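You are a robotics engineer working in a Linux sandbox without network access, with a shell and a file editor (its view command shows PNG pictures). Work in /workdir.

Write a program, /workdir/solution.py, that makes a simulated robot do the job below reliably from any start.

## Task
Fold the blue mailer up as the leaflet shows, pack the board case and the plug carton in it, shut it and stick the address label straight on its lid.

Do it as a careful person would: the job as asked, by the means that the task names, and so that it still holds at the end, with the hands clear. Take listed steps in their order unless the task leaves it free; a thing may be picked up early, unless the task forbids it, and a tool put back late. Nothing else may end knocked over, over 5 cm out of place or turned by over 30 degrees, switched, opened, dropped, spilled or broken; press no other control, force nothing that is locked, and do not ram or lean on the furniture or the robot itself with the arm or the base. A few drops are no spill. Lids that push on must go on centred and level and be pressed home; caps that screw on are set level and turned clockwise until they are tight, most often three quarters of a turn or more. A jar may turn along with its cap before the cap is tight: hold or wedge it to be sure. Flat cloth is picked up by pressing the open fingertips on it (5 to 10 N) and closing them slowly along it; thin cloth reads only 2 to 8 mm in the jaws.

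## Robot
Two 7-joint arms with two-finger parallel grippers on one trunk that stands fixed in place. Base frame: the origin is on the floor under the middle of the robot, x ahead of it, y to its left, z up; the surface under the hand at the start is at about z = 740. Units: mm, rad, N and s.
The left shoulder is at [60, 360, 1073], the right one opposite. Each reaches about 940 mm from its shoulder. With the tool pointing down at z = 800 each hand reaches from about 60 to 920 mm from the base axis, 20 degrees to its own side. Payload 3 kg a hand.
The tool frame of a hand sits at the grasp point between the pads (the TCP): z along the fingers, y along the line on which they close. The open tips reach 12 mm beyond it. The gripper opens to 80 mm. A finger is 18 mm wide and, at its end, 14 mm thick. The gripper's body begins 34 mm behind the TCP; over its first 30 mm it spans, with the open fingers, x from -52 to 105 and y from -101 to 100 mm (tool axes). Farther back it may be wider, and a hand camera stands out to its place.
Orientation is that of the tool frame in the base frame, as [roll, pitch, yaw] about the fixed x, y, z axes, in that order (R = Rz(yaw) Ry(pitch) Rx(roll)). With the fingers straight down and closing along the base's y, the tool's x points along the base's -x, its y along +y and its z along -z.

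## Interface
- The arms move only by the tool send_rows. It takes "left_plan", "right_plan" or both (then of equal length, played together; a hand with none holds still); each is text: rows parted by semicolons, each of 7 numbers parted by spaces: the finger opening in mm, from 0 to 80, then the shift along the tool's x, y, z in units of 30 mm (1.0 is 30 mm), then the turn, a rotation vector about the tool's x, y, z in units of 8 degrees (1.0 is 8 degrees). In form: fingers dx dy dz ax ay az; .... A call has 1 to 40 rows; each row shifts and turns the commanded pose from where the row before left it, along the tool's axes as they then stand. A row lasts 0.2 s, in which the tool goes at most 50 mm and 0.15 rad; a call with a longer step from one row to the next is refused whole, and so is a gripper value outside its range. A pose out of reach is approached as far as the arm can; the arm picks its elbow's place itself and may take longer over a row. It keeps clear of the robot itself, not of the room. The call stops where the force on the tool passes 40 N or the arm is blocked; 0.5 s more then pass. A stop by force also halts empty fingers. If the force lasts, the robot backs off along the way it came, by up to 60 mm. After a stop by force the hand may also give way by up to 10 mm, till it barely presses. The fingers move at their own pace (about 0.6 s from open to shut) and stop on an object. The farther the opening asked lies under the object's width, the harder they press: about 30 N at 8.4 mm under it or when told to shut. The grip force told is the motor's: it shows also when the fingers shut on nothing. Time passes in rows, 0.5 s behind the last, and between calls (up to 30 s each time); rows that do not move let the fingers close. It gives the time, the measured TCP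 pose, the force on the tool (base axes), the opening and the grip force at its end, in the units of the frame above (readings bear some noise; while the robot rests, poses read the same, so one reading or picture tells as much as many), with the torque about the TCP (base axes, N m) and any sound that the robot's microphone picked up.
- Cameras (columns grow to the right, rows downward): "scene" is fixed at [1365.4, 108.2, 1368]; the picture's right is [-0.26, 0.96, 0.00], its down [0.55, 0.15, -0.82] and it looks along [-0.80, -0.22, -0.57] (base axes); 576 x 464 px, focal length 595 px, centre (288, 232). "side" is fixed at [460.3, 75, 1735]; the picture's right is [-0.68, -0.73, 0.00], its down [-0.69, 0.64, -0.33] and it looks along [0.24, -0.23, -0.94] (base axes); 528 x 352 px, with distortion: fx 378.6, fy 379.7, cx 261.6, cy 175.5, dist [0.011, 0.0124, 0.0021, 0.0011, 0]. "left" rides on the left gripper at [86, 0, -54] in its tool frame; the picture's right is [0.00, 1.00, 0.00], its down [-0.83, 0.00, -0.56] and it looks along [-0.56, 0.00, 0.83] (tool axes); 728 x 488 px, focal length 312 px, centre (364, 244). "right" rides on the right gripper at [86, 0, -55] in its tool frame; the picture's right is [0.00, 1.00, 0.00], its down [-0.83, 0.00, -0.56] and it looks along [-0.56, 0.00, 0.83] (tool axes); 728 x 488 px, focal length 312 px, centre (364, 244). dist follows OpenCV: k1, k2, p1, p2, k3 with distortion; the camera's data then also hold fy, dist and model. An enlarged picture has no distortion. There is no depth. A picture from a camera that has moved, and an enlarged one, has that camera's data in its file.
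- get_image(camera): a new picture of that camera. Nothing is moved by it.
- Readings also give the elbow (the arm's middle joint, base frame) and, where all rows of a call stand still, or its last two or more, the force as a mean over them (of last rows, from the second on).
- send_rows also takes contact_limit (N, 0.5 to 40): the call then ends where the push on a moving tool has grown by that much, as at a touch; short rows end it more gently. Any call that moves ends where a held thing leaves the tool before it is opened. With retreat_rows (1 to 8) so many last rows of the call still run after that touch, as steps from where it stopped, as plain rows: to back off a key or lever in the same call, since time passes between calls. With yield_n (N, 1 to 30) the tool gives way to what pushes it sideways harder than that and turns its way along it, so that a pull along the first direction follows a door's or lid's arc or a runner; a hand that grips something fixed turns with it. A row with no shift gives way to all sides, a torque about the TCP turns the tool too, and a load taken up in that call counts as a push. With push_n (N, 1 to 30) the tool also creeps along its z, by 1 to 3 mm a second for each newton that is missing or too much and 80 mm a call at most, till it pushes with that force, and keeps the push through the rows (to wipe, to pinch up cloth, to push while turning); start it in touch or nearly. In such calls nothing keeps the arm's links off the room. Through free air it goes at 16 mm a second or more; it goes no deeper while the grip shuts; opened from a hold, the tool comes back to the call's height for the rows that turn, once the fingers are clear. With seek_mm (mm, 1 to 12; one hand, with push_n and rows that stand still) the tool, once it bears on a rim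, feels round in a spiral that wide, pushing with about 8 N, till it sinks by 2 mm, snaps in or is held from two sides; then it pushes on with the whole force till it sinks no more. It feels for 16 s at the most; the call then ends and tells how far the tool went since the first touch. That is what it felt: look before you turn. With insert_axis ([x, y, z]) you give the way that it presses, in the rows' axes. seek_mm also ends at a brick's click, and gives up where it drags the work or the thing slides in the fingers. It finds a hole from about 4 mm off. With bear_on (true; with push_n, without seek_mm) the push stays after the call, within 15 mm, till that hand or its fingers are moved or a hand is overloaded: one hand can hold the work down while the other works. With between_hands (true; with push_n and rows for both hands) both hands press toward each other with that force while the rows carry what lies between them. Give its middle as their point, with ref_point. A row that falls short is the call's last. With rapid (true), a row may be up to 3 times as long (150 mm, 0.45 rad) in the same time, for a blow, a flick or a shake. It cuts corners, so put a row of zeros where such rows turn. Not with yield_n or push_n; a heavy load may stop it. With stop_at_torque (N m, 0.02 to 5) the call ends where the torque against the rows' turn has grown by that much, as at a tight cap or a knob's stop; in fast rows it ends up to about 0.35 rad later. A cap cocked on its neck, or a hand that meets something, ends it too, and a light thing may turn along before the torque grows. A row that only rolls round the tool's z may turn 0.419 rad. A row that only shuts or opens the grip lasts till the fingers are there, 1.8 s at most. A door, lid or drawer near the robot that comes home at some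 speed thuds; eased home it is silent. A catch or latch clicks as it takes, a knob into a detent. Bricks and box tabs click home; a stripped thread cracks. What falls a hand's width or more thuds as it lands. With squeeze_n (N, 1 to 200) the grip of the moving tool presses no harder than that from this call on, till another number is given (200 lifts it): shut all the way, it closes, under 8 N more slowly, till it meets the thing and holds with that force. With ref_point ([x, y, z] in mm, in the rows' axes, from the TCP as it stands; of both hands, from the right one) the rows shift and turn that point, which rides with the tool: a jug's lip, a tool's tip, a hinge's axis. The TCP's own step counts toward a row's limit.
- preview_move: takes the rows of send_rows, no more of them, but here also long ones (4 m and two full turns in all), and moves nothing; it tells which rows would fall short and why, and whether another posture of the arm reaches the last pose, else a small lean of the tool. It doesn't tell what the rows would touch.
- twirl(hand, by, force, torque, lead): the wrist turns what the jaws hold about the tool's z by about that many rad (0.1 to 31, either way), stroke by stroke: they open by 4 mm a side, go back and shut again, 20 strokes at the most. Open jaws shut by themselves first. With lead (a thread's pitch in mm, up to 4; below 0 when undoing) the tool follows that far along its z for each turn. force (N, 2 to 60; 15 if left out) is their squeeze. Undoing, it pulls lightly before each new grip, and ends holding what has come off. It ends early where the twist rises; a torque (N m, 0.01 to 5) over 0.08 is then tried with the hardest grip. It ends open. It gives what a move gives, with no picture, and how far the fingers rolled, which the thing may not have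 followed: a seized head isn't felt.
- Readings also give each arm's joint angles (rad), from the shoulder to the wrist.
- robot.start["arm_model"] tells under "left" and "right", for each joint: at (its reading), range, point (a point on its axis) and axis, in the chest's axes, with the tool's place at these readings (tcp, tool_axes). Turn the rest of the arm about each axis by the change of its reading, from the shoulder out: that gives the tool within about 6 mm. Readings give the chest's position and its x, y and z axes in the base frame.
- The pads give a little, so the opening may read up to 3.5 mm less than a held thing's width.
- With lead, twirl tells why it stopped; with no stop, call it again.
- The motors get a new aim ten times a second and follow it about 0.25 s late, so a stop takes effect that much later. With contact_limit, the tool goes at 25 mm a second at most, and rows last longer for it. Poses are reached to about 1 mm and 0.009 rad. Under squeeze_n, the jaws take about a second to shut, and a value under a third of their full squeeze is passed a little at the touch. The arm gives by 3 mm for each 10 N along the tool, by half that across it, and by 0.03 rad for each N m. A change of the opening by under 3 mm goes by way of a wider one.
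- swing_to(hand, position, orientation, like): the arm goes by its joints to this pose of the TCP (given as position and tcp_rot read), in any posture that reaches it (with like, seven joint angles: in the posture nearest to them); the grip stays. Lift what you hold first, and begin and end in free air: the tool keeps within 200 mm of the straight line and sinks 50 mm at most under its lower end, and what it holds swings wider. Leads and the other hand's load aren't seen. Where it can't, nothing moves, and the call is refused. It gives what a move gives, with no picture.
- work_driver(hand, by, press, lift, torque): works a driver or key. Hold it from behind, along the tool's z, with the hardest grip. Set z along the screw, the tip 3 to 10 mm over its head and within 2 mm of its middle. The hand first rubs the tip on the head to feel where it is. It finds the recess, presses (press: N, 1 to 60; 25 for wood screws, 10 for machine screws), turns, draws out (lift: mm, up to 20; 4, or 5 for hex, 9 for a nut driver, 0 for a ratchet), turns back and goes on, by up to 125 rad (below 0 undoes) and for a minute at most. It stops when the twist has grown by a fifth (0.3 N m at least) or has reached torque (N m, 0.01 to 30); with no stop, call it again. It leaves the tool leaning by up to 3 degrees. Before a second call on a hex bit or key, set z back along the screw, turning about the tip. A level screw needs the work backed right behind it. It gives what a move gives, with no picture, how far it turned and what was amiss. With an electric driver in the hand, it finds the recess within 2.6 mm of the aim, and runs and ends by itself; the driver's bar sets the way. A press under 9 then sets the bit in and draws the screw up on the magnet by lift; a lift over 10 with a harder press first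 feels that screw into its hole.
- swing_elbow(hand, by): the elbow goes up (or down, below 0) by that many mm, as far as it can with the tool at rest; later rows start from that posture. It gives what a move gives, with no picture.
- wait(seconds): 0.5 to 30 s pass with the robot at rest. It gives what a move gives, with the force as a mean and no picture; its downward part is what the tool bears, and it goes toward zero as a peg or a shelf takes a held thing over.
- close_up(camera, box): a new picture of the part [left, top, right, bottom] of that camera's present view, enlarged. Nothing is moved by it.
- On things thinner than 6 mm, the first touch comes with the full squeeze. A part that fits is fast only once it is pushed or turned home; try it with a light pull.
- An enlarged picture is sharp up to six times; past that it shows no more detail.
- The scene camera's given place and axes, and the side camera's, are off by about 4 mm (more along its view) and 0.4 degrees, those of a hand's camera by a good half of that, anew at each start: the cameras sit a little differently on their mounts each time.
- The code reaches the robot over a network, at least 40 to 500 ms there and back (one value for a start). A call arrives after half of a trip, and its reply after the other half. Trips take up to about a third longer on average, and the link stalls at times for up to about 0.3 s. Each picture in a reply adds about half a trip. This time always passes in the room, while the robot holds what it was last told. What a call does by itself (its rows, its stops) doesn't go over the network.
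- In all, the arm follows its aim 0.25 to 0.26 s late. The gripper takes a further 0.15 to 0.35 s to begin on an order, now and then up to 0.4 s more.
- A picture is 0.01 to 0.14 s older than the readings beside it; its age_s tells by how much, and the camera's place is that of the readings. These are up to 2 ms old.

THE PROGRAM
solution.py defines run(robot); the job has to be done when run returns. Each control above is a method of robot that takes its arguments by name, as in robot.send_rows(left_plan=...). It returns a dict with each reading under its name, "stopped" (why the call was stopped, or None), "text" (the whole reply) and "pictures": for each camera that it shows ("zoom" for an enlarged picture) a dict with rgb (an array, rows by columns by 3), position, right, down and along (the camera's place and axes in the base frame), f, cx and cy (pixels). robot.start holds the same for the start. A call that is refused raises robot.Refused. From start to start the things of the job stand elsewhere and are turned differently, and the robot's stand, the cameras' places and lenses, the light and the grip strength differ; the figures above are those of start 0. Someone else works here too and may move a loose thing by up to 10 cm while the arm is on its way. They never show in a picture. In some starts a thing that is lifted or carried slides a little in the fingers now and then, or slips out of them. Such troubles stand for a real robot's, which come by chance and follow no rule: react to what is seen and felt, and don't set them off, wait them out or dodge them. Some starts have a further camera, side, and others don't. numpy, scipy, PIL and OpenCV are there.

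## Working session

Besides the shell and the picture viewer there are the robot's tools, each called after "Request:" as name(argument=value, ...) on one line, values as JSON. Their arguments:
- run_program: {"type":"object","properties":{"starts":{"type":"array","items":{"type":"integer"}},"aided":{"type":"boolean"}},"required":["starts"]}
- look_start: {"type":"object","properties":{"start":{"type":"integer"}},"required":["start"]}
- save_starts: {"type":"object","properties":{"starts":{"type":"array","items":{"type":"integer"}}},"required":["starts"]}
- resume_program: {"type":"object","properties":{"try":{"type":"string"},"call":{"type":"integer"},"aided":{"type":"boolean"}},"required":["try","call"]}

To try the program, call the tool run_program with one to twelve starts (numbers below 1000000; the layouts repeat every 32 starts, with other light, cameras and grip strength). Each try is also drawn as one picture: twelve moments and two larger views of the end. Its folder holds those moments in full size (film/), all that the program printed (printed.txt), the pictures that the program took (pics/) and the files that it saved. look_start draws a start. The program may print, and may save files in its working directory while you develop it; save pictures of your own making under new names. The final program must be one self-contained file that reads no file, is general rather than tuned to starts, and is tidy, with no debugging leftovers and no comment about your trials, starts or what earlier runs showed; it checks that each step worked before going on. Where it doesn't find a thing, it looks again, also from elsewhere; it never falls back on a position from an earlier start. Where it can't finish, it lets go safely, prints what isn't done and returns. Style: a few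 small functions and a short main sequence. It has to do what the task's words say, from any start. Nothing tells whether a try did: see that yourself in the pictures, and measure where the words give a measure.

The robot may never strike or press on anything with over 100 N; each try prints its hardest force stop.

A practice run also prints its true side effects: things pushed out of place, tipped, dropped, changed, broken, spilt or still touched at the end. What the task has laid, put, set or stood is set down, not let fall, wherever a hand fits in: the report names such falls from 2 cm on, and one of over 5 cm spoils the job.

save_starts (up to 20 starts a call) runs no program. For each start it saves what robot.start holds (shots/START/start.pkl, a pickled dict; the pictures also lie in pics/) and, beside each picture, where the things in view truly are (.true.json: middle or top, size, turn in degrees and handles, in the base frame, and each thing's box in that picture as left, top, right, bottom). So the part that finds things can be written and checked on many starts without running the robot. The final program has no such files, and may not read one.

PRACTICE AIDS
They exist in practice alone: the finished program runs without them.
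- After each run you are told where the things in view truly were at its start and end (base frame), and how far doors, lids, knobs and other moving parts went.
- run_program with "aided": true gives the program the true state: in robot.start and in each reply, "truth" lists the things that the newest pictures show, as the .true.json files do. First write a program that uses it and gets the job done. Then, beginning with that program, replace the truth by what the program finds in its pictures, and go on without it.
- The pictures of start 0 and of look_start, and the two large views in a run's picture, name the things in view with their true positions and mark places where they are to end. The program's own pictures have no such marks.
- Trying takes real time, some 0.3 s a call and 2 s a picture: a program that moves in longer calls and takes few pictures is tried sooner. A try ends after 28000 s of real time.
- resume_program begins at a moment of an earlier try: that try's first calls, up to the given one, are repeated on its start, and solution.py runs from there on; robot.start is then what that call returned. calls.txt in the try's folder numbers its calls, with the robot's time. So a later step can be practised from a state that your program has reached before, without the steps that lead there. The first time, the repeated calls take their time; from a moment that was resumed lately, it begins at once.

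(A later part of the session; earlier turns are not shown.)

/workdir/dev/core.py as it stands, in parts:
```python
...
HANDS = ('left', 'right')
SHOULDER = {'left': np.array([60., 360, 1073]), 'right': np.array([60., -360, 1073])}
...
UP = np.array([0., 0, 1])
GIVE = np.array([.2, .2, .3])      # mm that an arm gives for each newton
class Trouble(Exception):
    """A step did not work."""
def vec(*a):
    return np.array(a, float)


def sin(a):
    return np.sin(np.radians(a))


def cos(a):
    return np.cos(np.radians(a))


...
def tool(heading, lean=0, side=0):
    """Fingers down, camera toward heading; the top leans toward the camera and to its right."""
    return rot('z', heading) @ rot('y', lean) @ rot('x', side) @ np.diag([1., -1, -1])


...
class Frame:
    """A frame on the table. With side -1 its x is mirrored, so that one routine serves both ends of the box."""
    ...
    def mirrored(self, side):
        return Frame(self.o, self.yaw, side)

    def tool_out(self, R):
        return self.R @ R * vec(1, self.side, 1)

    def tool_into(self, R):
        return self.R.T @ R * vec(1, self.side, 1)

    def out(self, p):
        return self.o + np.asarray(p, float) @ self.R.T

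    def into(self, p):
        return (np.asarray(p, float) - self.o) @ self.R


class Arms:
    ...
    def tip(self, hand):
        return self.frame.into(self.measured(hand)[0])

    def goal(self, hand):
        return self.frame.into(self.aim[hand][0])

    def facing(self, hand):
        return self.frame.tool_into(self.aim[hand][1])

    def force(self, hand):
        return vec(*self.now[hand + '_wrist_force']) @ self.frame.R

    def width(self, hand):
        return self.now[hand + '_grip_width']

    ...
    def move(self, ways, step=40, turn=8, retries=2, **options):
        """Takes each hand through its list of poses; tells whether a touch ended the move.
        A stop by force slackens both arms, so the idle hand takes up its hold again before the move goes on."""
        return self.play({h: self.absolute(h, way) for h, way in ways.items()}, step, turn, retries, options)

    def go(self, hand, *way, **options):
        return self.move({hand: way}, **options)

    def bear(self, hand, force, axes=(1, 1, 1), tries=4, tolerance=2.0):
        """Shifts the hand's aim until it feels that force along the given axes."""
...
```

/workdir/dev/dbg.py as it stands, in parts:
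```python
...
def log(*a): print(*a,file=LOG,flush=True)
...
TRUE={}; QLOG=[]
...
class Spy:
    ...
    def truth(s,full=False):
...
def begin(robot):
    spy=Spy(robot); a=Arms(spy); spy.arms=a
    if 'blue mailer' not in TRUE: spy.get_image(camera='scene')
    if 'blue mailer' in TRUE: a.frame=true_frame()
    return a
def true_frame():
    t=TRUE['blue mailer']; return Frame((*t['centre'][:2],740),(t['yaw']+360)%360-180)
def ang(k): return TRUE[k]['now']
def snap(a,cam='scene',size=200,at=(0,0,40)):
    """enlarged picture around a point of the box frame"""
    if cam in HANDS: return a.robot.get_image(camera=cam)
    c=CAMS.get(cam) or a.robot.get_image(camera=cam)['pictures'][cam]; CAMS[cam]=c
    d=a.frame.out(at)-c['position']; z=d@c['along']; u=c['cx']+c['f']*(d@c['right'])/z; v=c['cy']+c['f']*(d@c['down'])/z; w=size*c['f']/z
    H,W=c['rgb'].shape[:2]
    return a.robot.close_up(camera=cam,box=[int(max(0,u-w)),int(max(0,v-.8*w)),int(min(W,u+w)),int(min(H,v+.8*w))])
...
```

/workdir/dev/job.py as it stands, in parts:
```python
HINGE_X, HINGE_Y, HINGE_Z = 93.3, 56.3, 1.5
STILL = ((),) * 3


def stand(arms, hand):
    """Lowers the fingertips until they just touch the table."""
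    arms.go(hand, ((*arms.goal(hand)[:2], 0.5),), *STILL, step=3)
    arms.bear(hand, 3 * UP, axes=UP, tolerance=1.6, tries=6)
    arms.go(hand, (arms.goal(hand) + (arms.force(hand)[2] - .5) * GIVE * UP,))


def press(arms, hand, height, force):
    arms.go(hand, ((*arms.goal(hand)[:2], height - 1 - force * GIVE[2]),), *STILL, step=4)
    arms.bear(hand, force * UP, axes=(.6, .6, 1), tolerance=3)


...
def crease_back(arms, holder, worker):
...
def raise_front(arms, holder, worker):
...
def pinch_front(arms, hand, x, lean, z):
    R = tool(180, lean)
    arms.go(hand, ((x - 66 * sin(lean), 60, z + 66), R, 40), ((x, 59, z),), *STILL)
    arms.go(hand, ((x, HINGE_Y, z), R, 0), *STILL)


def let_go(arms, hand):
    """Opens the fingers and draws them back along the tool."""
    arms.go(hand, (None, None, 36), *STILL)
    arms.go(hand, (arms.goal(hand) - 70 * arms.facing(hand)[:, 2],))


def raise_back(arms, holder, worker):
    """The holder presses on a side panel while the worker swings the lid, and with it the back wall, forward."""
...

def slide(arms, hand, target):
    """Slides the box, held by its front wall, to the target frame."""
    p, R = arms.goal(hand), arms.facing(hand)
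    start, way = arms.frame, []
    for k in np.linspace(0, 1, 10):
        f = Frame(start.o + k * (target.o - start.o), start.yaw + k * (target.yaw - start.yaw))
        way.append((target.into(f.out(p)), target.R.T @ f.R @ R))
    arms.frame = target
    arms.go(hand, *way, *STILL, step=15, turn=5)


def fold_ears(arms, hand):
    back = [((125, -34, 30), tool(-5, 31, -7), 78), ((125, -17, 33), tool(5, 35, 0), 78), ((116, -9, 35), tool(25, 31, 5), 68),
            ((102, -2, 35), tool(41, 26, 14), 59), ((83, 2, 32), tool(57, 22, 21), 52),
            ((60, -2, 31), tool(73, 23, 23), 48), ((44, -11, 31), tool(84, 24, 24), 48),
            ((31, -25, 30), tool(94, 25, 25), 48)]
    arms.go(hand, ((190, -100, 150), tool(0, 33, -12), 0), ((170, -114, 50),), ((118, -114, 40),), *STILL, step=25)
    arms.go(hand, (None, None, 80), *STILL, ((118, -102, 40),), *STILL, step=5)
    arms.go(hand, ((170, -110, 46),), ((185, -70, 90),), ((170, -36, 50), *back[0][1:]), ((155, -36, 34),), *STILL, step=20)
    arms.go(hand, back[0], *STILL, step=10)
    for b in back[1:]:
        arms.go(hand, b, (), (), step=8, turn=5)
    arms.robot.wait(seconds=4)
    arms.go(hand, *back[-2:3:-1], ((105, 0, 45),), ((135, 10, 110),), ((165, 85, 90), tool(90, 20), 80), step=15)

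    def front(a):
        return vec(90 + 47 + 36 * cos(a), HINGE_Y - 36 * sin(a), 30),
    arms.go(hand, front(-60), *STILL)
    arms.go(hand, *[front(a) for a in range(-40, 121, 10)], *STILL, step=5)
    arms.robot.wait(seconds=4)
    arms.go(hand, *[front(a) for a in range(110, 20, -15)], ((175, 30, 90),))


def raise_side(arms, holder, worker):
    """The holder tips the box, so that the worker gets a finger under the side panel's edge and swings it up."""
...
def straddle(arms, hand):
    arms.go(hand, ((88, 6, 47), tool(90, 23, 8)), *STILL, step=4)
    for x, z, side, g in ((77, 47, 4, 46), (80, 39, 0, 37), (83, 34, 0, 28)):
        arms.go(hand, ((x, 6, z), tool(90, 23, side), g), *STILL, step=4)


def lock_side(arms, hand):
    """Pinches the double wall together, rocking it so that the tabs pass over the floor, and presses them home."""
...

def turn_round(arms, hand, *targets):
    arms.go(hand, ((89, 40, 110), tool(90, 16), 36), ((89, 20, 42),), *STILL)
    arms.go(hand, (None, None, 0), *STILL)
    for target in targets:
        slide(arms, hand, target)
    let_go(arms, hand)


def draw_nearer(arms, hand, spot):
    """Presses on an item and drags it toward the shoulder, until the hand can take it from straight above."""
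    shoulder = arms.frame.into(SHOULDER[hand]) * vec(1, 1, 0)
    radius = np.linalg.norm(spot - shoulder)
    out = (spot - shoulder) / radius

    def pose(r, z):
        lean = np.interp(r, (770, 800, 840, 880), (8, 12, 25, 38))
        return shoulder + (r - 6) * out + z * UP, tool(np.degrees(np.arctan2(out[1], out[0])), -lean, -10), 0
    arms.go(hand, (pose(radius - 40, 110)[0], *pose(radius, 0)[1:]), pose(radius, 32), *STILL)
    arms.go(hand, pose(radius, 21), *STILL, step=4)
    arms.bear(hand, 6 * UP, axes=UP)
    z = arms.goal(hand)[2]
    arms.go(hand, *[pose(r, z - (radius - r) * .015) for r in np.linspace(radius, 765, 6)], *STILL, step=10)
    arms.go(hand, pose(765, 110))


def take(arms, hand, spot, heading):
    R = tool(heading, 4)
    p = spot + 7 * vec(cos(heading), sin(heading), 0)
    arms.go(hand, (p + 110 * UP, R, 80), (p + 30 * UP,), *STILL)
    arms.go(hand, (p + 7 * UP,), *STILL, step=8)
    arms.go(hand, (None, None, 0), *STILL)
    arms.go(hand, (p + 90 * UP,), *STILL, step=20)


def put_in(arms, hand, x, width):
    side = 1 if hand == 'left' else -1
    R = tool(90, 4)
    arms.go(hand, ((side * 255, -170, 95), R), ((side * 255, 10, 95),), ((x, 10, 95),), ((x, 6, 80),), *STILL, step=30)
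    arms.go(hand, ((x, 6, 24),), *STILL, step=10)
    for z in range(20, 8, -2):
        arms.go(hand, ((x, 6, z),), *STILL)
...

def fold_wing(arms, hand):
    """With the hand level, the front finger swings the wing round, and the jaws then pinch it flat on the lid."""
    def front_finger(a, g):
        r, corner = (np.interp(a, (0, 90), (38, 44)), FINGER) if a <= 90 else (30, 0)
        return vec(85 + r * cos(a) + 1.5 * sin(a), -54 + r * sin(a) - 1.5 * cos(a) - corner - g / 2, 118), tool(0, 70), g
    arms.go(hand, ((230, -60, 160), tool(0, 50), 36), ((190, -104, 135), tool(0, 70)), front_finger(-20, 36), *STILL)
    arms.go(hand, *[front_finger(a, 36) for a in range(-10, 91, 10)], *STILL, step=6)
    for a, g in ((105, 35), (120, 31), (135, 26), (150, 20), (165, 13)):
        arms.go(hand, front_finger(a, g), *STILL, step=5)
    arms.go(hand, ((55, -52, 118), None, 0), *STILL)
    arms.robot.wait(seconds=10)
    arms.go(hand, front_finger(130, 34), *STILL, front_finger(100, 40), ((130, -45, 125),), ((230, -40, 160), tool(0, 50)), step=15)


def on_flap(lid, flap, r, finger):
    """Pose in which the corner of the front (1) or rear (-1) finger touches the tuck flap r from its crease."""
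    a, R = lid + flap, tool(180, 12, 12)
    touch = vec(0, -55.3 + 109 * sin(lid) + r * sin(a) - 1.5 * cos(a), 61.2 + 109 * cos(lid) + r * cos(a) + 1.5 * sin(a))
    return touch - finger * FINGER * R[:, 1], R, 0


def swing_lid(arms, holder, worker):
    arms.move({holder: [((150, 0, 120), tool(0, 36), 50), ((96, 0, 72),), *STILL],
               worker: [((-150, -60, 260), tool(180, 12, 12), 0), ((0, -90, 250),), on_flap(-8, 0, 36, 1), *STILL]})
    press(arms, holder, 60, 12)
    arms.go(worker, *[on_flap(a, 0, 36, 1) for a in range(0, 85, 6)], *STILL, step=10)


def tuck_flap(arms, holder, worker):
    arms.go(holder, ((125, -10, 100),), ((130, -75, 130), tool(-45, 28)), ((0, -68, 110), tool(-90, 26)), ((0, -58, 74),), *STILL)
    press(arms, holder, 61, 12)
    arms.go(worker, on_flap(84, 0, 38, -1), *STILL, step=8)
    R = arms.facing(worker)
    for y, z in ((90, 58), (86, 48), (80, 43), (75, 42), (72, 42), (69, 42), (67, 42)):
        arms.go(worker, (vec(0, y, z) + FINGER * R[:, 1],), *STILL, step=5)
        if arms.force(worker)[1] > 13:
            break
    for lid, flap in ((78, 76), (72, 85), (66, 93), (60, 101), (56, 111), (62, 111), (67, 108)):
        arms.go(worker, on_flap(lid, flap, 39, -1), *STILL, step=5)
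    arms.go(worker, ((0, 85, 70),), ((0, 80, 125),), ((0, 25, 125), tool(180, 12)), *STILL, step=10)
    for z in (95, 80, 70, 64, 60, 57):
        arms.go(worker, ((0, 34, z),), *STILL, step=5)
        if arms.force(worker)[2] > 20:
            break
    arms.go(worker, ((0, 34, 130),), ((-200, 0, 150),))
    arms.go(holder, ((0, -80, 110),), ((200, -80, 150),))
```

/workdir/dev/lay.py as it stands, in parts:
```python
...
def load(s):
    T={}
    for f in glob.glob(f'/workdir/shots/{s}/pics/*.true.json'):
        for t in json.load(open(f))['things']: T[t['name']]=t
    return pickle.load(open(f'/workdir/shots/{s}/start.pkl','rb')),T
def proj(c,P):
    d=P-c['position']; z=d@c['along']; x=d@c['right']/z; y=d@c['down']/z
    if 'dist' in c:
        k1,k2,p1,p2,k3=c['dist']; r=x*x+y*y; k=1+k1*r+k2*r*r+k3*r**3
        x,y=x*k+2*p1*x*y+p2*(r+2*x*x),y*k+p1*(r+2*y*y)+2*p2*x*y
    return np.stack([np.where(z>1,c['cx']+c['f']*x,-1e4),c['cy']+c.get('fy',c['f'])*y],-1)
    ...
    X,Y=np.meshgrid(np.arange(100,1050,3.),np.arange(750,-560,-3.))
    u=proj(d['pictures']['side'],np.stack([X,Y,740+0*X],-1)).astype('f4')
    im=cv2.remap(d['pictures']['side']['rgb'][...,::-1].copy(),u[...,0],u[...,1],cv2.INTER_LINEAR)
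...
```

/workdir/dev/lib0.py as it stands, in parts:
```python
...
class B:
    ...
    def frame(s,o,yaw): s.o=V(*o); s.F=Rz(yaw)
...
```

Request:
run_program(starts=[0], aided=true)

```text
start 0: the program ran to its end; ended at 34 s after 29 calls; force stops 0; side effects: ship label is still touched; picture: runs/051_start0/film.png
truly, at the start (base frame, mm): blue mailer middle [619.0, -42.0, 741.0], turned -171.0 degrees; board case middle [910.0, -261.0, 748.0], turned 99.0 degrees; blue mailer inside top [619.0, -46.0, 743.0], turned -171.0 degrees; plug carton middle [837.0, -142.0, 748.0], turned -177.0 degrees; address label middle [420.0, -212.0, 815.0], turned -172.0 degrees; label feeder middle [425.0, -253.0, 777.0], turned -172.0 degrees; blue mailer right lid wing middle [542.0, -227.0, 741.0], turned to 0.0 degrees (shut 90.0, open 0.0); blue mailer right back ear middle [518.0, -143.0, 741.0], turned to 0.0 degrees (shut 90.0, open 0.0); blue mailer lid middle [644.0, -211.0, 741.0], turned to -0.0 degrees (shut 90.0, open 0.0); blue mailer tuck flap middle [656.0, -291.0, 741.0], turned to -0.0 degrees (shut 90.0, open 0.0); leaflet middle [695.0, -433.0, 873.0], turned 180.0 degrees; blue mailer right wall top middle [465.0, -66.0, 741.0], turned to 0.0 degrees (shut 90.0, open 0.0); blue mailer right inner wall middle [433.0, -71.0, 741.0], turned to 0.0 degrees (shut 90.0, open 0.0); blue mailer back wall middle [632.0, -128.0, 741.0], turned to -0.0 degrees (shut 90.0, open 0.0); blue mailer right outer wall middle [497.0, -61.0, 741.0], turned to -0.0 degrees (shut 90.0, open 0.0); blue mailer front wall middle [606.0, 42.0, 741.0], turned to 0.0 degrees (shut 90.0, open 0.0)
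truly, at the end (base frame, mm): blue mailer middle [619.0, -42.0, 741.0], turned -171.0 degrees; board case middle [910.0, -261.0, 748.0], turned 99.0 degrees; blue mailer inside top [619.0, -46.0, 743.0], turned -171.0 degrees; plug carton middle [837.0, -142.0, 748.0], turned -177.0 degrees; address label middle [423.0, -226.0, 911.0], turned -172.0 degrees; label feeder middle [426.0, -253.0, 777.0], turned -172.0 degrees; blue mailer right back ear middle [518.0, -143.0, 741.0], turned to 0.0 degrees (shut 90.0, open 0.0); blue mailer right inner wall middle [433.0, -71.0, 741.0], turned to 0.0 degrees (shut 90.0, open 0.0); blue mailer right lid wing middle [542.0, -227.0, 741.0], turned to 0.0 degrees (shut 90.0, open 0.0); blue mailer right wall top middle [465.0, -66.0, 741.0], turned to 0.0 degrees (shut 90.0, open 0.0); blue mailer right outer wall middle [497.0, -61.0, 741.0], turned to -0.0 degrees (shut 90.0, open 0.0); blue mailer back wall middle [632.0, -128.0, 741.0], turned to -0.0 degrees (shut 90.0, open 0.0); blue mailer lid middle [644.0, -211.0, 741.0], turned to -0.0 degrees (shut 90.0, open 0.0); blue mailer right front ear middle [493.0, 24.0, 741.0], turned to -0.0 degrees (shut 90.0, open 0.0); blue mailer tuck flap middle [656.0, -291.0, 741.0], turned to -0.0 degrees (shut 90.0, open 0.0); blue mailer front wall middle [606.0, 42.0, 741.0], turned to 0.0 degrees (shut 90.0, open 0.0)
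truly, parts that move: blue mailer right lid wing turns from 90 (shut) to 0 (open) degrees: 0 at the start, 0 to 0 on the way, 0 at the end; blue mailer right back ear turns from 90 (shut) to 0 (open) degrees: 0 at the start, 0 to 0 on the way, 0 at the end; blue mailer lid turns from 90 (shut) to 0 (open) degrees: -0 at the start, -0 to -0 on the way, -0 at the end; blue mailer tuck flap turns from 90 (shut) to 0 (open) degrees: -0 at the start, -0 to -0 on the way, -0 at the end; blue mailer right wall top turns from 90 (shut) to 0 (open) degrees: 0 at the start, 0 to 0 on the way, 0 at the end; blue mailer right inner wall turns from 90 (shut) to 0 (open) degrees: 0 at the start, 0 to 0 on the way, 0 at the end; blue mailer back wall turns from 90 (shut) to 0 (open) degrees: -0 at the start, -0 to -0 on the way, -0 at the end; blue mailer right outer wall turns from 90 (shut) to 0 (open) degrees: -0 at the start, -0 to -0 on the way, -0 at the end
```

```bash
cd /workdir && ./lg 160; cd runs/051_start0/pics; ls *.png | tr '\n' ' '; python3 - <<'E'
from PIL import Image
import glob
fs=sorted(f for f in glob.glob('*zoom.png'))
ims=[Image.open(f).convert('RGB') for f in fs]
W=Image.new('RGB',(400*4,320*3))
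for k,i in enumerate(ims[:12]):
    i.thumbnail((400,320)); W.paste(i,(400*(k%4),320*(k//4)))
W.save('/workdir/dev/a.png')
E
```

```text
#1 t2 R[1.9 1.5 191.3] g80 f[0.2 0.3 0.4] q[0.2 -0.6 0.3 3. 0.1 0.3 0.3] L[420,-212,815]/8/0 M[619,-42,741]/9/0 C[910,-261,748]/-81/0 C[837,-142,748]/3/0  
#2 peek get_image right 
#3 peek close_up right 
#4  close_up scene 
#5 t5 L[251.3 397.6 301.1] g80 f[-0.3 0.2 0.5] q[0.2 0. 0. 1.9 0. 1.2 0.3]   
#6 t8 R[-1.1 59.9 10.6] g24 f[-0.6 0.3 -0.4] q[-0.1 0.6 0.9 2.3 -1.1 1.5 1.4]   
#7 raise_elbow elbow right t10 [-0.1  0.6  0.9  2.3 -1.1  1.5  1.4] -> [ 0.5  0.4  0.3  2.3 -0.8  1.3  1.2] 
#8 t12 R[-0.2 30.9 1.8] g24 f[-0.3 -0.1 1.4]   
#9 snap get_image scene 
#10 snap close_up scene 
#11 snap get_image right 
#12 t16 R[-0.3 34.2 5.9] g3 f[-3.2 5.8 11.3] L[420,-213,820]/8/0  
#13 snap close_up scene 
#14 peek get_image right 
#15 peek close_up right 
#16 t18 R[-0.4 30.6 12.9] g0 f[-1.2 -2.9 6.4] L[420,-215,824]/8/0  
#17 snap close_up scene 
#18 t21 R[-0. 27.1 25.3] g0 f[0.5 0.1 -0.2] L[421,-217,830]/8/19  
#19 snap close_up scene 
#20 t24 R[0.4 23.2 45.7] g0 f[0.4 0.5 0.1] L[421,-216,840]/8/37  
#21 snap close_up scene L[421,-217,840]/8/37
#22 t26 R[0.3 16.8 65.7] g0 f[-0.4 0.6 0.7] L[422,-220,857]/8/45  
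#23 snap close_up scene 
#24 t29 R[-0.3 9.5 89.3] g0 f[0.7 -0.7 0.3] L[422,-227,880]/8/45  
#25 snap close_up scene 
#26 t32 R[0.3 10.5 120.2] g0 f[0. -0.4 0.1] q[0.5 0.1 0.3 2.4 -0.7 1.3 1. ] L[423,-226,911]/8/45  
#27 snap close_up scene 
#28 peek get_image right 
#29 peek close_up right 
000_left.png 000_right.png 000_scene.png 000_side.png 002_right.png 003_zoom.png 004_zoom.png 010_scene.png 011_zoom.png 012_right.png 014_zoom.png 015_right.png 016_zoom.png 019_zoom.png 021_zoom.png 024_zoom.png 026_zoom.png 029_zoom.png 031_zoom.png 032_right.png 033_zoom.png 
```

View /workdir/dev/a.png

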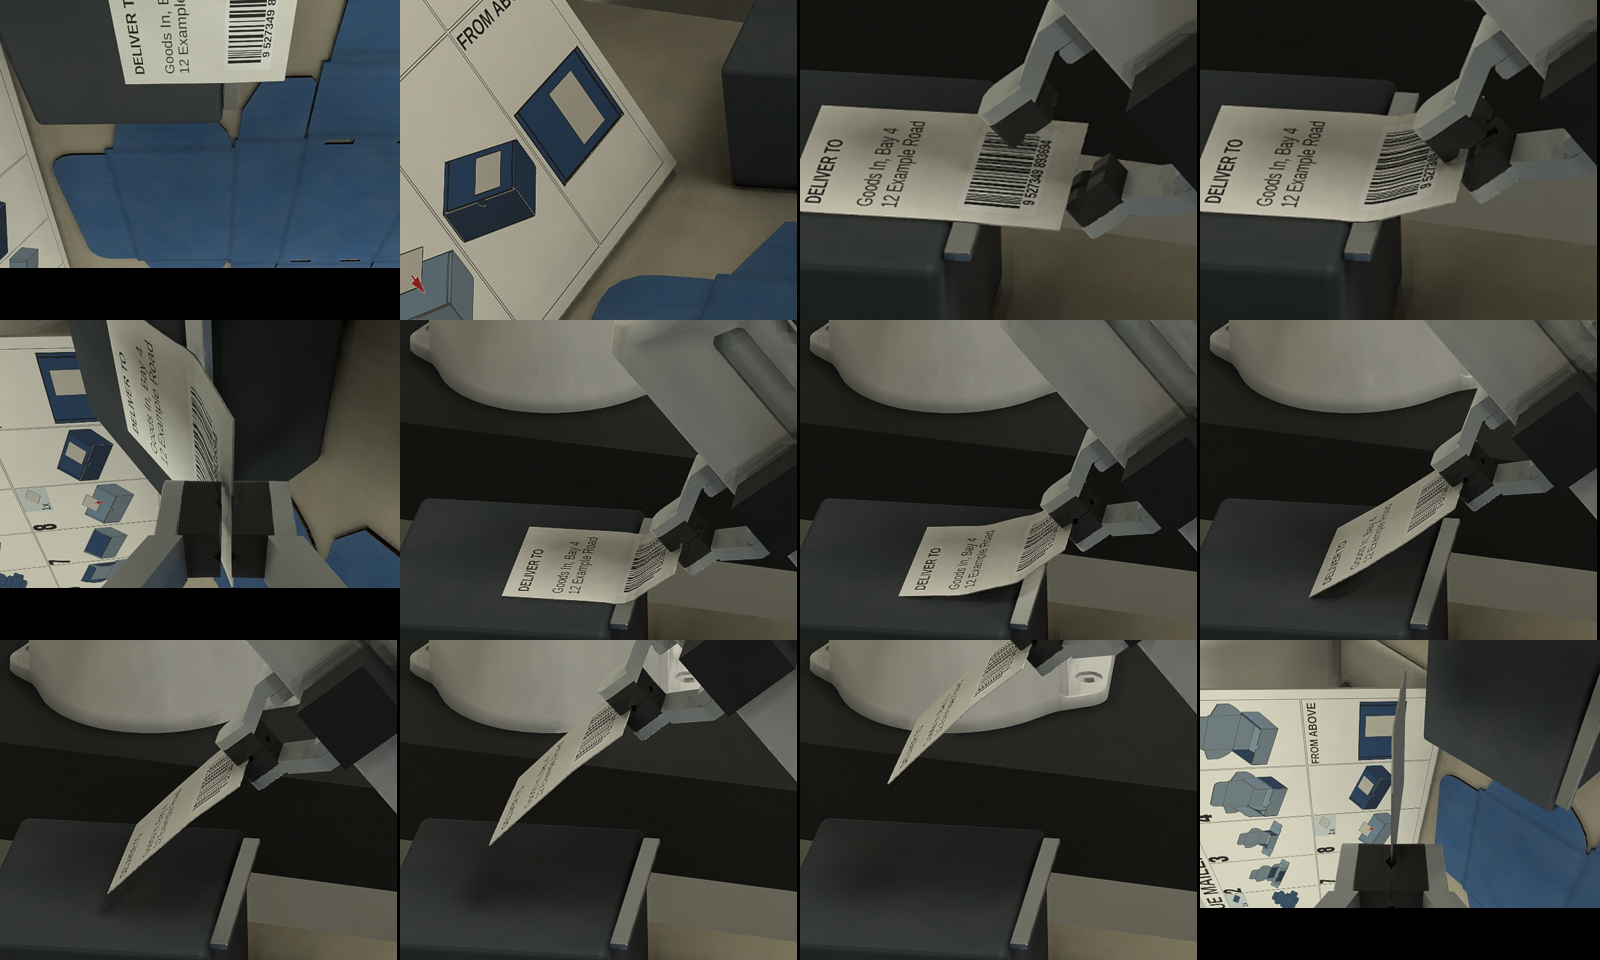

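```bash
cd /workdir && python3 - <<'E'
import sys; sys.path.insert(0,'dev')
from lay import *
tiles=[]
for s in range(32):
    d,T=load(s); im=cv2.resize(d['pictures']['scene']['rgb'][...,::-1],(250,200),interpolation=cv2.INTER_AREA).copy()
    cv2.putText(im,str(s),(5,20),0,.7,(0,0,255),2); tiles.append(im)
    g=lambda n:(f"{T[n]['centre'][0]:.0f},{T[n]['centre'][1]:.0f},{(T[n]['yaw']+360)%360-180:.0f}" if n in T else '-')
    print(s,'M',g('blue mailer'),'L',g('address label'),'B',g('board case'),'P',g('plug carton'),'lf',g('leaflet'),'z',T['blue mailer']['centre'][2],T['address label']['centre'][2],T['blue mailer']['size'][:2]==[186,113],np.round(d['pictures']['scene']['position']).astype(int))
cv2.imwrite('dev/a.png',np.vstack([np.hstack(tiles[i:i+8]) for i in range(0,32,8)]))
E
```

```text
0 M 619,-42,9 L 420,-212,8 B 910,-261,-81 P 837,-142,3 lf 695,-433,0 z 741.0 815.0 True [1365  108 1368]
1 M 559,6,-7 L 366,-193,-7 B 825,-239,89 P 716,-242,-96 lf 676,-426,0 z 741.0 815.0 True [  32  120 1520]
2 M 586,-33,19 L 352,-188,10 B 844,-247,49 P 849,68,-27 lf 645,-433,0 z 741.0 815.0 True [1213  439 1378]
3 M 593,-6,-15 L 378,-203,-5 B 833,-216,167 P 847,15,104 lf 652,-432,0 z 741.0 815.0 True [ 989  320 1584]
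4 M 629,-22,-20 L 353,-140,-1 B 793,-232,-52 P 810,75,-138 lf 645,-433,0 z 741.0 815.0 True [1416  628 1533]
5 M 609,-22,19 L 366,-217,-1 B 838,-265,49 P 837,-89,69 lf 645,-433,0 z 741.0 815.0 True [1166  203 1497]
6 M 631,-26,-22 L 349,-183,3 B 790,-224,-67 P 843,35,101 lf 645,-433,0 z 741.0 815.0 True [1154  254 1500]
7 M 585,-74,-4 L 365,-246,4 B 813,-234,53 P 843,14,23 lf 657,-485,0 z 741.0 815.0 True [1546  304 1586]
8 M 619,4,2 L 362,-171,14 B 810,-221,55 P 832,-107,132 lf 645,-433,0 z 741.0 815.0 True [ 960  338 1562]
9 M 618,-139,-7 L 351,-299,-2 B 827,-258,-133 P 856,-47,110 lf 645,-533,0 z 741.0 815.0 True [1094  127 1586]
10 M 639,-13,-6 L 398,-223,2 B 830,-219,-70 P 906,-125,21 lf 697,-431,1 z 741.0 815.0 True [1259  265 1346]
11 M 575,-16,12 L 365,-208,14 B 774,-243,4 P 791,-90,160 lf 645,-433,0 z 741.0 815.0 True [1190   86 1461]
12 M 587,36,-3 L 360,-204,1 B 830,-250,-65 P 799,-114,-153 lf 645,-433,0 z 741.0 815.0 True [1296  183 1373]
13 M 622,23,-14 L 359,-194,8 B 819,-235,-177 P 829,75,114 lf 675,-425,1 z 741.0 815.0 True [ -58  251 1433]
14 M 583,178,39 L 550,-103,35 B 877,153,-76 P 848,287,148 lf - z 741.0 815.0 True [ 805  653 1550]
15 M 616,3,25 L 381,-174,-18 B 841,-167,79 P 862,-57,94 lf 645,-433,0 z 741.0 815.0 True [1377  180 1774]
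16 M 568,-140,4 L 358,-240,-3 B 834,-288,-118 P 832,-41,-34 lf 637,-525,1 z 741.0 815.0 True [1039  308 1512]
17 M 594,-97,-7 L 349,-205,4 B 840,-248,13 P 802,9,-39 lf 628,-479,1 z 741.0 815.0 True [1212   25 1492]
18 M 504,377,50 L 428,140,43 B 768,508,-132 P 643,632,-46 lf 830,147,46 z 741.0 815.0 True [ 670 1113 1907]
19 M 605,19,-11 L 371,-195,10 B 850,-150,-8 P 836,79,8 lf 645,-433,0 z 741.0 815.0 True [1203   64 1535]
20 M 628,-55,-16 L 389,-162,-22 B 831,-194,1 P 820,49,-24 lf 658,-434,0 z 741.0 815.0 True [1171  453 1325]
21 M 644,22,1 L 410,-192,3 B 871,-254,25 P 886,-96,-152 lf - z 741.0 815.0 True [1563  446 1548]
22 M 602,15,19 L 360,-209,6 B 851,-154,113 P 844,-37,119 lf 645,-433,0 z 741.0 815.0 True [1369  359 1724]
23 M 572,20,12 L 358,-206,9 B 789,-197,38 P 836,-56,5 lf 662,-431,0 z 741.0 815.0 True [1102  261 1525]
24 M 588,-95,16 L 408,-242,16 B 852,-256,117 P 838,-125,-126 lf 643,-482,-1 z 741.0 815.0 True [1394  251 1697]
25 M 596,-106,15 L 357,-246,4 B 814,-328,102 P 861,-68,-69 lf 645,-533,0 z 741.0 815.0 True [ 988  190 1618]
26 M 540,-54,10 L 356,-197,5 B 828,-178,7 P 820,62,23 lf 645,-433,0 z 741.0 815.0 True [1293  196 1364]
27 M 508,351,62 L 490,87,68 B 835,338,79 P 660,599,88 lf - z 741.0 815.0 True [ 757  938 1523]
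28 M 598,-28,-8 L 369,-134,4 B 779,-198,121 P 812,53,-73 lf 680,-428,1 z 741.0 815.0 True [1559  205 1611]
29 M 591,3,-12 L 358,-173,-6 B 805,-154,-56 P 789,67,-116 lf 710,-433,0 z 741.0 815.0 True [1104  201 1614]
30 M 576,-63,-109 L 401,-195,-17 B 801,-239,-123 P 841,-60,-28 lf 645,-433,0 z 741.0 815.0 True [ -90  211 1328]
31 M 639,-99,17 L 413,-243,2 B 847,-323,131 P 909,-191,-138 lf 691,-531,-1 z 741.0 815.0 True [1206  118 1490]
```

View /workdir/dev/a.png

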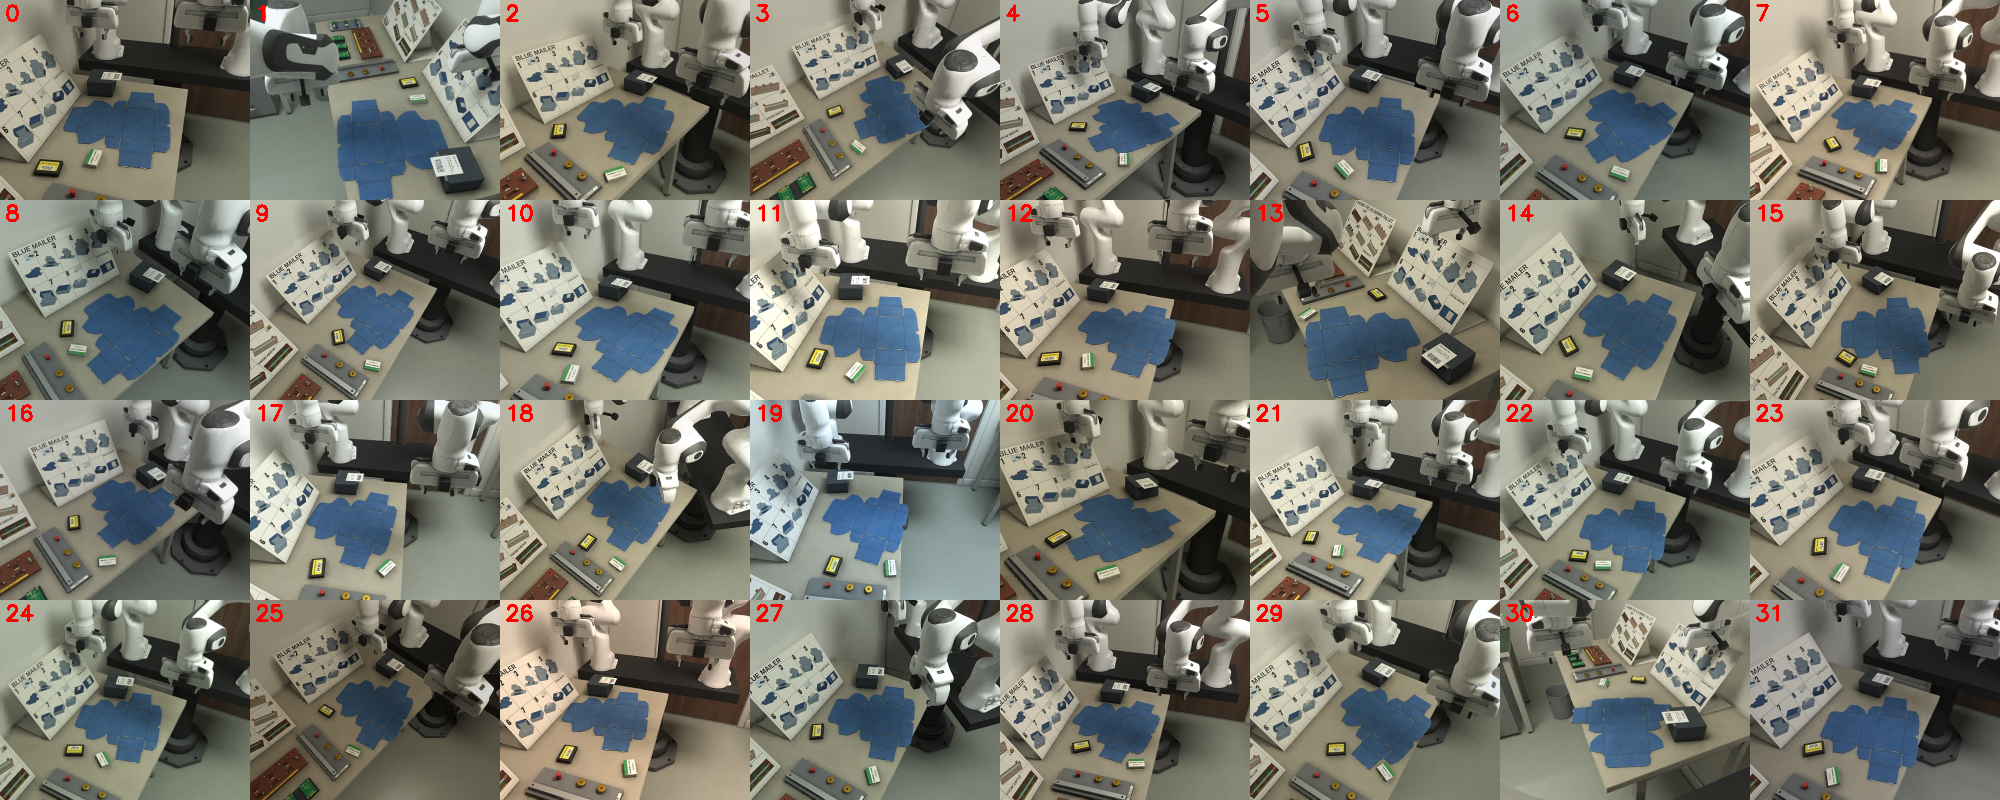

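```bash
cd /workdir && cp dev/job.py dev/job_v1.py && python3 - <<'E'
s=open('dev/job.py').read()
def between(a,b): return s[s.index(a):s.index(b)]
s=s.replace(between('def stand','def press'),'''def stand(arms, hand):
    """Lowers the fingertips until they just touch the table, or to its level where they are past its edge."""
    x, y, _ = arms.goal(hand)
    for z in (.5, -.3, -1.1, -1.9):
        arms.go(hand, ((x, y, z),), *STILL, step=3)
        if arms.force(hand)[2] > 1.6:
            return arms.go(hand, ((x, y, z + (arms.force(hand)[2] - .5) * GIVE[2]),))
    arms.go(hand, ((x, y, z + .8 - arms.tip(hand)[2]),))


''')
s=s.replace(between('def slide','def fold_ears'),'''def slide(arms, hand, *targets):
    """Slides the box, held by a wall, through the target frames."""
    p, R = arms.goal(hand), arms.facing(hand)
    for target in targets:
        start, end = arms.frame, target.mirrored(arms.frame.side)
        frames = [Frame(start.o + k * (end.o - start.o), start.yaw + k * (end.yaw - start.yaw), end.side)
                  for k in np.linspace(0, 1, 10)]
        arms.frame = end
        arms.go(hand, *[(end.into(f.out(p)), end.tool_into(f.tool_out(R))) for f in frames], *STILL, step=15, turn=5)


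''')
s=s.replace(between('def turn_round','def fold_wing'),'''def turn_round(arms, hand, *targets):
    arms.go(hand, ((89, 40, 110), tool(90, 16), 36), ((89, 20, 42),), *STILL)
    arms.go(hand, (None, None, 0), *STILL)
    slide(arms, hand, *targets)
    let_go(arms, hand)


def radius(hand, p):
    return np.linalg.norm((p - SHOULDER[hand])[:2])


def draw_nearer(arms, hand, spot, toward):
    """Presses on an item and drags it, until the hand can take it from straight above."""
    def pose(p, z):
        lean = np.interp(radius(hand, p), (770, 800, 840, 880), (8, 12, 25, 38))
        heading = np.degrees(np.arctan2(*(p - SHOULDER[hand])[1::-1]))
        return vec(p[0] - 6 * cos(heading), p[1] - 6 * sin(heading), z), tool(heading, -lean, -10 * OUTWARD[hand] * -1), 0
    line = np.linspace(spot, toward, 60)
    end = next((p for p in line if radius(hand, p) < 755), toward)
    arms.go(hand, (pose(line[12], 110)[0], *pose(spot, 0)[1:]), pose(spot, 32), *STILL)
    arms.go(hand, pose(spot, 21), *STILL, step=4)
    for p in np.linspace(spot, end, 2 + int(np.linalg.norm(end - spot) / 45)):
        arms.go(hand, pose(p, arms.goal(hand)[2]), *STILL, step=10)
        arms.bear(hand, 6 * UP, axes=UP, tolerance=1.5)
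    arms.go(hand, pose(end, 110))


def take(arms, hand, spot, heading):
    R = tool(heading, 4)
    p = spot + 7 * vec(cos(heading), sin(heading), 0)
    arms.go(hand, (p + 30 * UP, R, 80), *STILL)
    arms.go(hand, (p + 7 * UP,), *STILL, step=8)
    arms.go(hand, (None, None, 0), *STILL)
    arms.go(hand, (p + 105 * UP,), *STILL, step=20)


def put_in(arms, hand, x, width):
    side = OUTWARD[hand]
    arms.go(hand, ((side * 255, -170, 105), tool(90, 4)), ((side * 255, 10, 105),), ((x, 10, 105),), ((x, 6, 80),), *STILL, step=30)
    arms.go(hand, ((x, 6, 24),), *STILL, step=10)
    for z in range(20, 8, -2):
        arms.go(hand, ((x, 6, z),), *STILL)
        if arms.force(hand)[2] > 3:
            break
    arms.go(hand, (None, None, width + 9), *STILL)
    arms.go(hand, ((x, 12, 110),), ((side * 255, 10, 130),))


''')
s=s.replace("((230, -60, 160), tool(0, 50), 36), ((190, -104, 135), tool(0, 70))","((215, -60, 150), tool(0, 35), 36), ((175, -110, 145), tool(0, 50)), ((150, -108, 128), tool(0, 70))")
s=s.replace("((130, -45, 125),), ((230, -40, 160), tool(0, 50))","((130, -45, 125),), ((165, -40, 135), tool(0, 60)), ((215, -20, 150), tool(0, 30))")
s=s[:s.index('    for lid, flap in ((78, 76)')]+'''    for lid, flap in ((78, 76), (72, 85), (64, 93), (54, 100), (51, 111), (58, 111), (64, 111), (68, 109)):
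        arms.go(worker, on_flap(lid, flap, 39, -1), *STILL, step=5)
    arms.go(worker, ((0, 85, 70),), *STILL, step=5)
    arms.go(holder, ((0, -65, 110),), ((130, -60, 130), tool(-45, 28)), ((230, -40, 150),))


def press_lid(arms, hand):
    arms.go(hand, ((0, 80, 125),), ((0, 30, 125), tool(180, 12)), *STILL, step=10)
    for z in (90, 75, 66, 62, 59, 57, 55):
        arms.go(hand, ((0, 34, z),), *STILL, step=5)
        if arms.force(hand)[2] > 8:
            break
    arms.go(hand, ((0, 34, 130),), ((-200, -40, 150),))


def peel_label(arms, hand):
    """Pinches the label's overhanging end and lifts it off the feeder."""
    arms.go(hand, ((0, 70, 190), tool(180, 0, 50), 26), ((0, 62, 96),), ((0, 56, 80),), *STILL)
    arms.go(hand, ((0, 42, 77),), ((0, 30, 77),), *STILL, step=8)
    arms.go(hand, ((0, 30, 79), None, 14), *STILL, ((0, 30, 82), None, 0), *STILL)
    arms.go(hand, ((0, 27, 100),), ((0, 22, 120),), ((0, 16, 140),), ((0, 16, 165),), step=6)


def lay_label(arms, holder, worker, x):
    """Lays the label down from its far end on; the worker holds it while the holder's finger slips out from under it."""
    def held(a):
        return (x, -43 + 71 * cos(a), LID + 71 * sin(a)), tool(180, 0, 50)
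    arms.go(holder, (vec(0, 0, 40) + held(45)[0], held(45)[1]), *STILL)
    arms.go(holder, held(45), *STILL, step=5)
    arms.go(holder, *[held(a) for a in (38, 31, 24, 17, 11)], *STILL, step=3)
    arms.go(worker, ((x + 150, -90, 130), tool(-90, 26), 0), ((x, -50, 110),), ((x, -25, LID + 12),), *STILL)
    press(arms, worker, LID + 2, 8)
    p, R = arms.goal(holder), arms.facing(holder)
    arms.go(holder, (p - 6 * R[:, 1], R, 12), *STILL)
    arms.go(holder, (p - 6 * R[:, 1] + vec(0, 45, 0),), *STILL, step=4)
    arms.go(holder, ((x, 100, 130),), ((x - 190, 40, 130), tool(180)))


def rub_label(arms, hand, x):
    for y in (-32, -16, 0, 16, 32):
        for dx in (0, -20, 20):
            arms.go(hand, (arms.goal(hand) + 10 * UP,), ((x + dx, y, LID + 10), tool(-90, 6)), ((x + dx, y, LID + 2),), (), ((x + dx, y, LID - 2.5),), *STILL)
    arms.go(hand, ((x, 20, 130),), ((220, 0, 160), tool(0, 20)))
'''
s=s.replace("STILL = ((),) * 3\n","LID = 60.3\nSTILL = ((),) * 3\nOUTWARD = {'left': 1, 'right': -1}\n")
s=s.replace("-10 * OUTWARD[hand] * -1","-10")
open('dev/job.py','w').write(s)
E
cat > dev/e6.py <<'E'
FLOOR=Frame((0,0,740),0)
NLOOK=[0]
def look(a,tag,cams=('scene','side','left','right')):
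    pics={}
    for c in cams:
        try: pics[c]=a.robot.get_image(camera=c)['pictures'][c]
        except a.robot.Refused: pass
    NLOOK[0]+=1
    for p in pics.values(): p['rgb']=cv2.imencode('.jpg',p['rgb'],[1,97,cv2.IMWRITE_JPEG_SAMPLING_FACTOR,cv2.IMWRITE_JPEG_SAMPLING_FACTOR_444])[1]
    pickle.dump((pics,dict(TRUE),{k:v for k,v in a.now.items() if k.startswith(HANDS)}),open(f'look{NLOOK[0]:02d}_{tag}.pkl','wb'))
    log('LOOK',tag,a.robot.truth(True))
def see_box(a,tag):
    look(a,tag); f=true_frame(); a.frame=Frame(f.o,a.frame.yaw+(f.yaw-a.frame.yaw+180)%360-180,a.frame.side)
def thing(n):
    t=TRUE[n]; return Frame((*t['centre'][:2],740),t['yaw']%360-180)
def at(T,x,y,yaw): return Frame(T.out((x,y,0)),T.yaw+yaw)
import cv2
def need(ok,what):
    if not ok: raise Trouble(what)
def job(a):
    look(a,'start')
    a.move({'left':[((0,60,200),tool(180,20))],'right':[((0,-200,200),tool(180,20))]}); a.move({h:STILL for h in HANDS}); see_box(a,'cal1')
    a.move({'left':[((60,40,170),tool(100,20))],'right':[((40,-190,170),tool(270,20))]}); a.move({h:STILL for h in HANDS}); see_box(a,'cal2')
    L=thing('address label'); lf=TRUE.get('leaflet',dict(centre=(645,-433,0),yaw=180)); F=Frame((*lf['centre'][:2],740),lf['yaw']%360-180)
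    T=Frame(F.out((F.into(L.o)[0],553,0)),F.yaw); log('table',T.o,T.yaw)
    crease_back(a,'right','left'); raise_front(a,'right','left'); see_box(a,'F'); need(ang('F')>75,'F')
    raise_back(a,'left','right'); see_box(a,'B'); need(ang('B')>70,'B')
    pinch_front(a,'left',-68,18,34); need(1.5<a.width('left')<6,'pinch')
    slide(a,'left',at(T,155,-115,a.frame.yaw-T.yaw-25),at(T,160,-115,-90),at(T,235,-112,-90))
    let_go(a,'left')
    for side,holder,worker,x,lean,z in((1,'left','right',-60,28,35),(-1,'right','left',-52,34,40)):
        a.frame=a.frame.mirrored(side); see_box(a,'H')
        pinch_front(a,holder,x,lean,z); need(1.5<a.width(holder)<6,'pinch'); a.bear(holder,8*UP); see_box(a,'held')
        fold_ears(a,worker); see_box(a,'ears')
        raise_side(a,holder,worker); straddle(a,worker); lock_side(a,worker)
        a.go(worker,((170,50,150),tool(60,20))); let_go(a,holder); a.go(holder,((-170,70,150),tool(150,20)))
        see_box(a,'locked'); n='l' if side>0 else 'r'; need(ang('I'+n)>80 and ang('T'+n)>80 and ang('O'+n)>85,'lock')
    a.frame=a.frame.mirrored(1)
    a.go('left',((-260,0,200),tool(180)))
    park=60+420-T.o[0]
    turn_round(a,'right',at(T,200,-115,-270),at(T,park,-115,-270))
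    a.go('right',((60,30,115),tool(90,5)),((-255,10,115),),((-255,-170,115),))
    a.go('left',((255,-100,130),tool(90)))
    see_box(a,'tray'); tray=a.frame
    for n,x,w in(('board case',-29,54),('plug carton',37,40)):
        it=thing(n); hand='left' if radius('left',it.o)+20<radius('right',it.o) else 'right'
        a.go(hand,((OUTWARD[hand]*255,-170,115),))
        a.frame=FLOOR
        if radius(hand,it.o)>775:
            draw_nearer(a,hand,it.o,T.out((300,-70 if hand=='left' else -330,0))); look(a,'dragged'); it=thing(n)
        back=np.degrees(np.arctan2(*(SHOULDER[hand]-it.o)[1::-1])); hd=back+(it.yaw-back+90)%180-90
        a.go(hand,(FLOOR.into(it.o)+vec(7*cos(hd),7*sin(hd),105),tool(hd,4),80),*STILL); look(a,'above'); it=thing(n); hd=hd+(it.yaw-hd+90)%180-90
        take(a,hand,FLOOR.into(it.o),hd); look(a,'taken',(hand,)); need(abs(a.width(hand)-w)<4,'take')
        a.frame=tray; put_in(a,hand,x,w); see_box(a,'packed'); tray=a.frame
    for side,holder,worker in((1,'right','left'),(-1,'left','right')):
        a.frame=a.frame.mirrored(side)
        a.go(holder,((-200,50,135),tool(180,10)),((-40,70,135),)); see_box(a,'wing')
        pinch_front(a,holder,-25,10,38); need(1.5<a.width(holder)<6,'pinch')
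        if side>0: slide(a,holder,at(T,140,-115,-270))
        a.bear(holder,8*UP); see_box(a,'wingheld')
        fold_wing(a,worker); let_go(a,holder); a.go(holder,((-60,60,135),),((-215,30,150),))
    a.go('left',((-200,40,260),))
    see_box(a,'wings')
    swing_lid(a,'right','left'); tuck_flap(a,'right','left'); press_lid(a,'left'); see_box(a,'shut'); need(ang('L')>88,'lid')
    box=a.frame.mirrored(1); a.frame=L=thing('address label')
    a.go('right',((40,20,170),tool(180,30)),*STILL); look(a,'label'); a.frame=thing('address label')
    peel_label(a,'right'); look(a,'peeled')
    a.frame=box; lay_label(a,'right','left',-19); look(a,'laid'); snap(a,size=100,at=(0,0,60))
    rub_label(a,'left',-19); see_box(a,'end'); snap(a,size=100,at=(0,0,60))
def run(robot):
    t0=time.time(); a=begin(robot)
    try: job(a); print('done',int(time.time()-t0))
    except Trouble as e: print('TROUBLE',e,int(time.time()-t0)); log('TROUBLE',e); snap(a)
E
python3 - <<'E'
s=open('/workdir/dev/job.py').read()
s=s.replace("        return vec(p[0] - 6 * cos(heading)","        return vec(p[0] - 6 * cos(heading)")
open('/workdir/dev/job.py','w').write(s)
E
./mk e6; python3 -c "import cv2; print(cv2.__version__, cv2.IMWRITE_JPEG_SAMPLING_FACTOR_444)"; grep -n "def radius" -B2 -A3 dev/job.py; grep -n "radius" dev/job.py; df -h /workdir | tail -1
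```

```text
4.12.0 1118481
189-
190-
191:def radius(hand, p):
192-    return np.linalg.norm((p - SHOULDER[hand])[:2])
193-
194-
35:def lift_edge(arms, hand, out, radius, push, angle, lean=0.0):
42:        turn = radius * ((cos(a) - cos(rest)) * out + (sin(a) - sin(rest)) * UP)
191:def radius(hand, p):
198:        lean = np.interp(radius(hand, p), (770, 800, 840, 880), (8, 12, 25, 38))
202:    end = next((p for p in line if radius(hand, p) < 755), toward)
/dev/vda        252G  1.9G   80G   3% /
```

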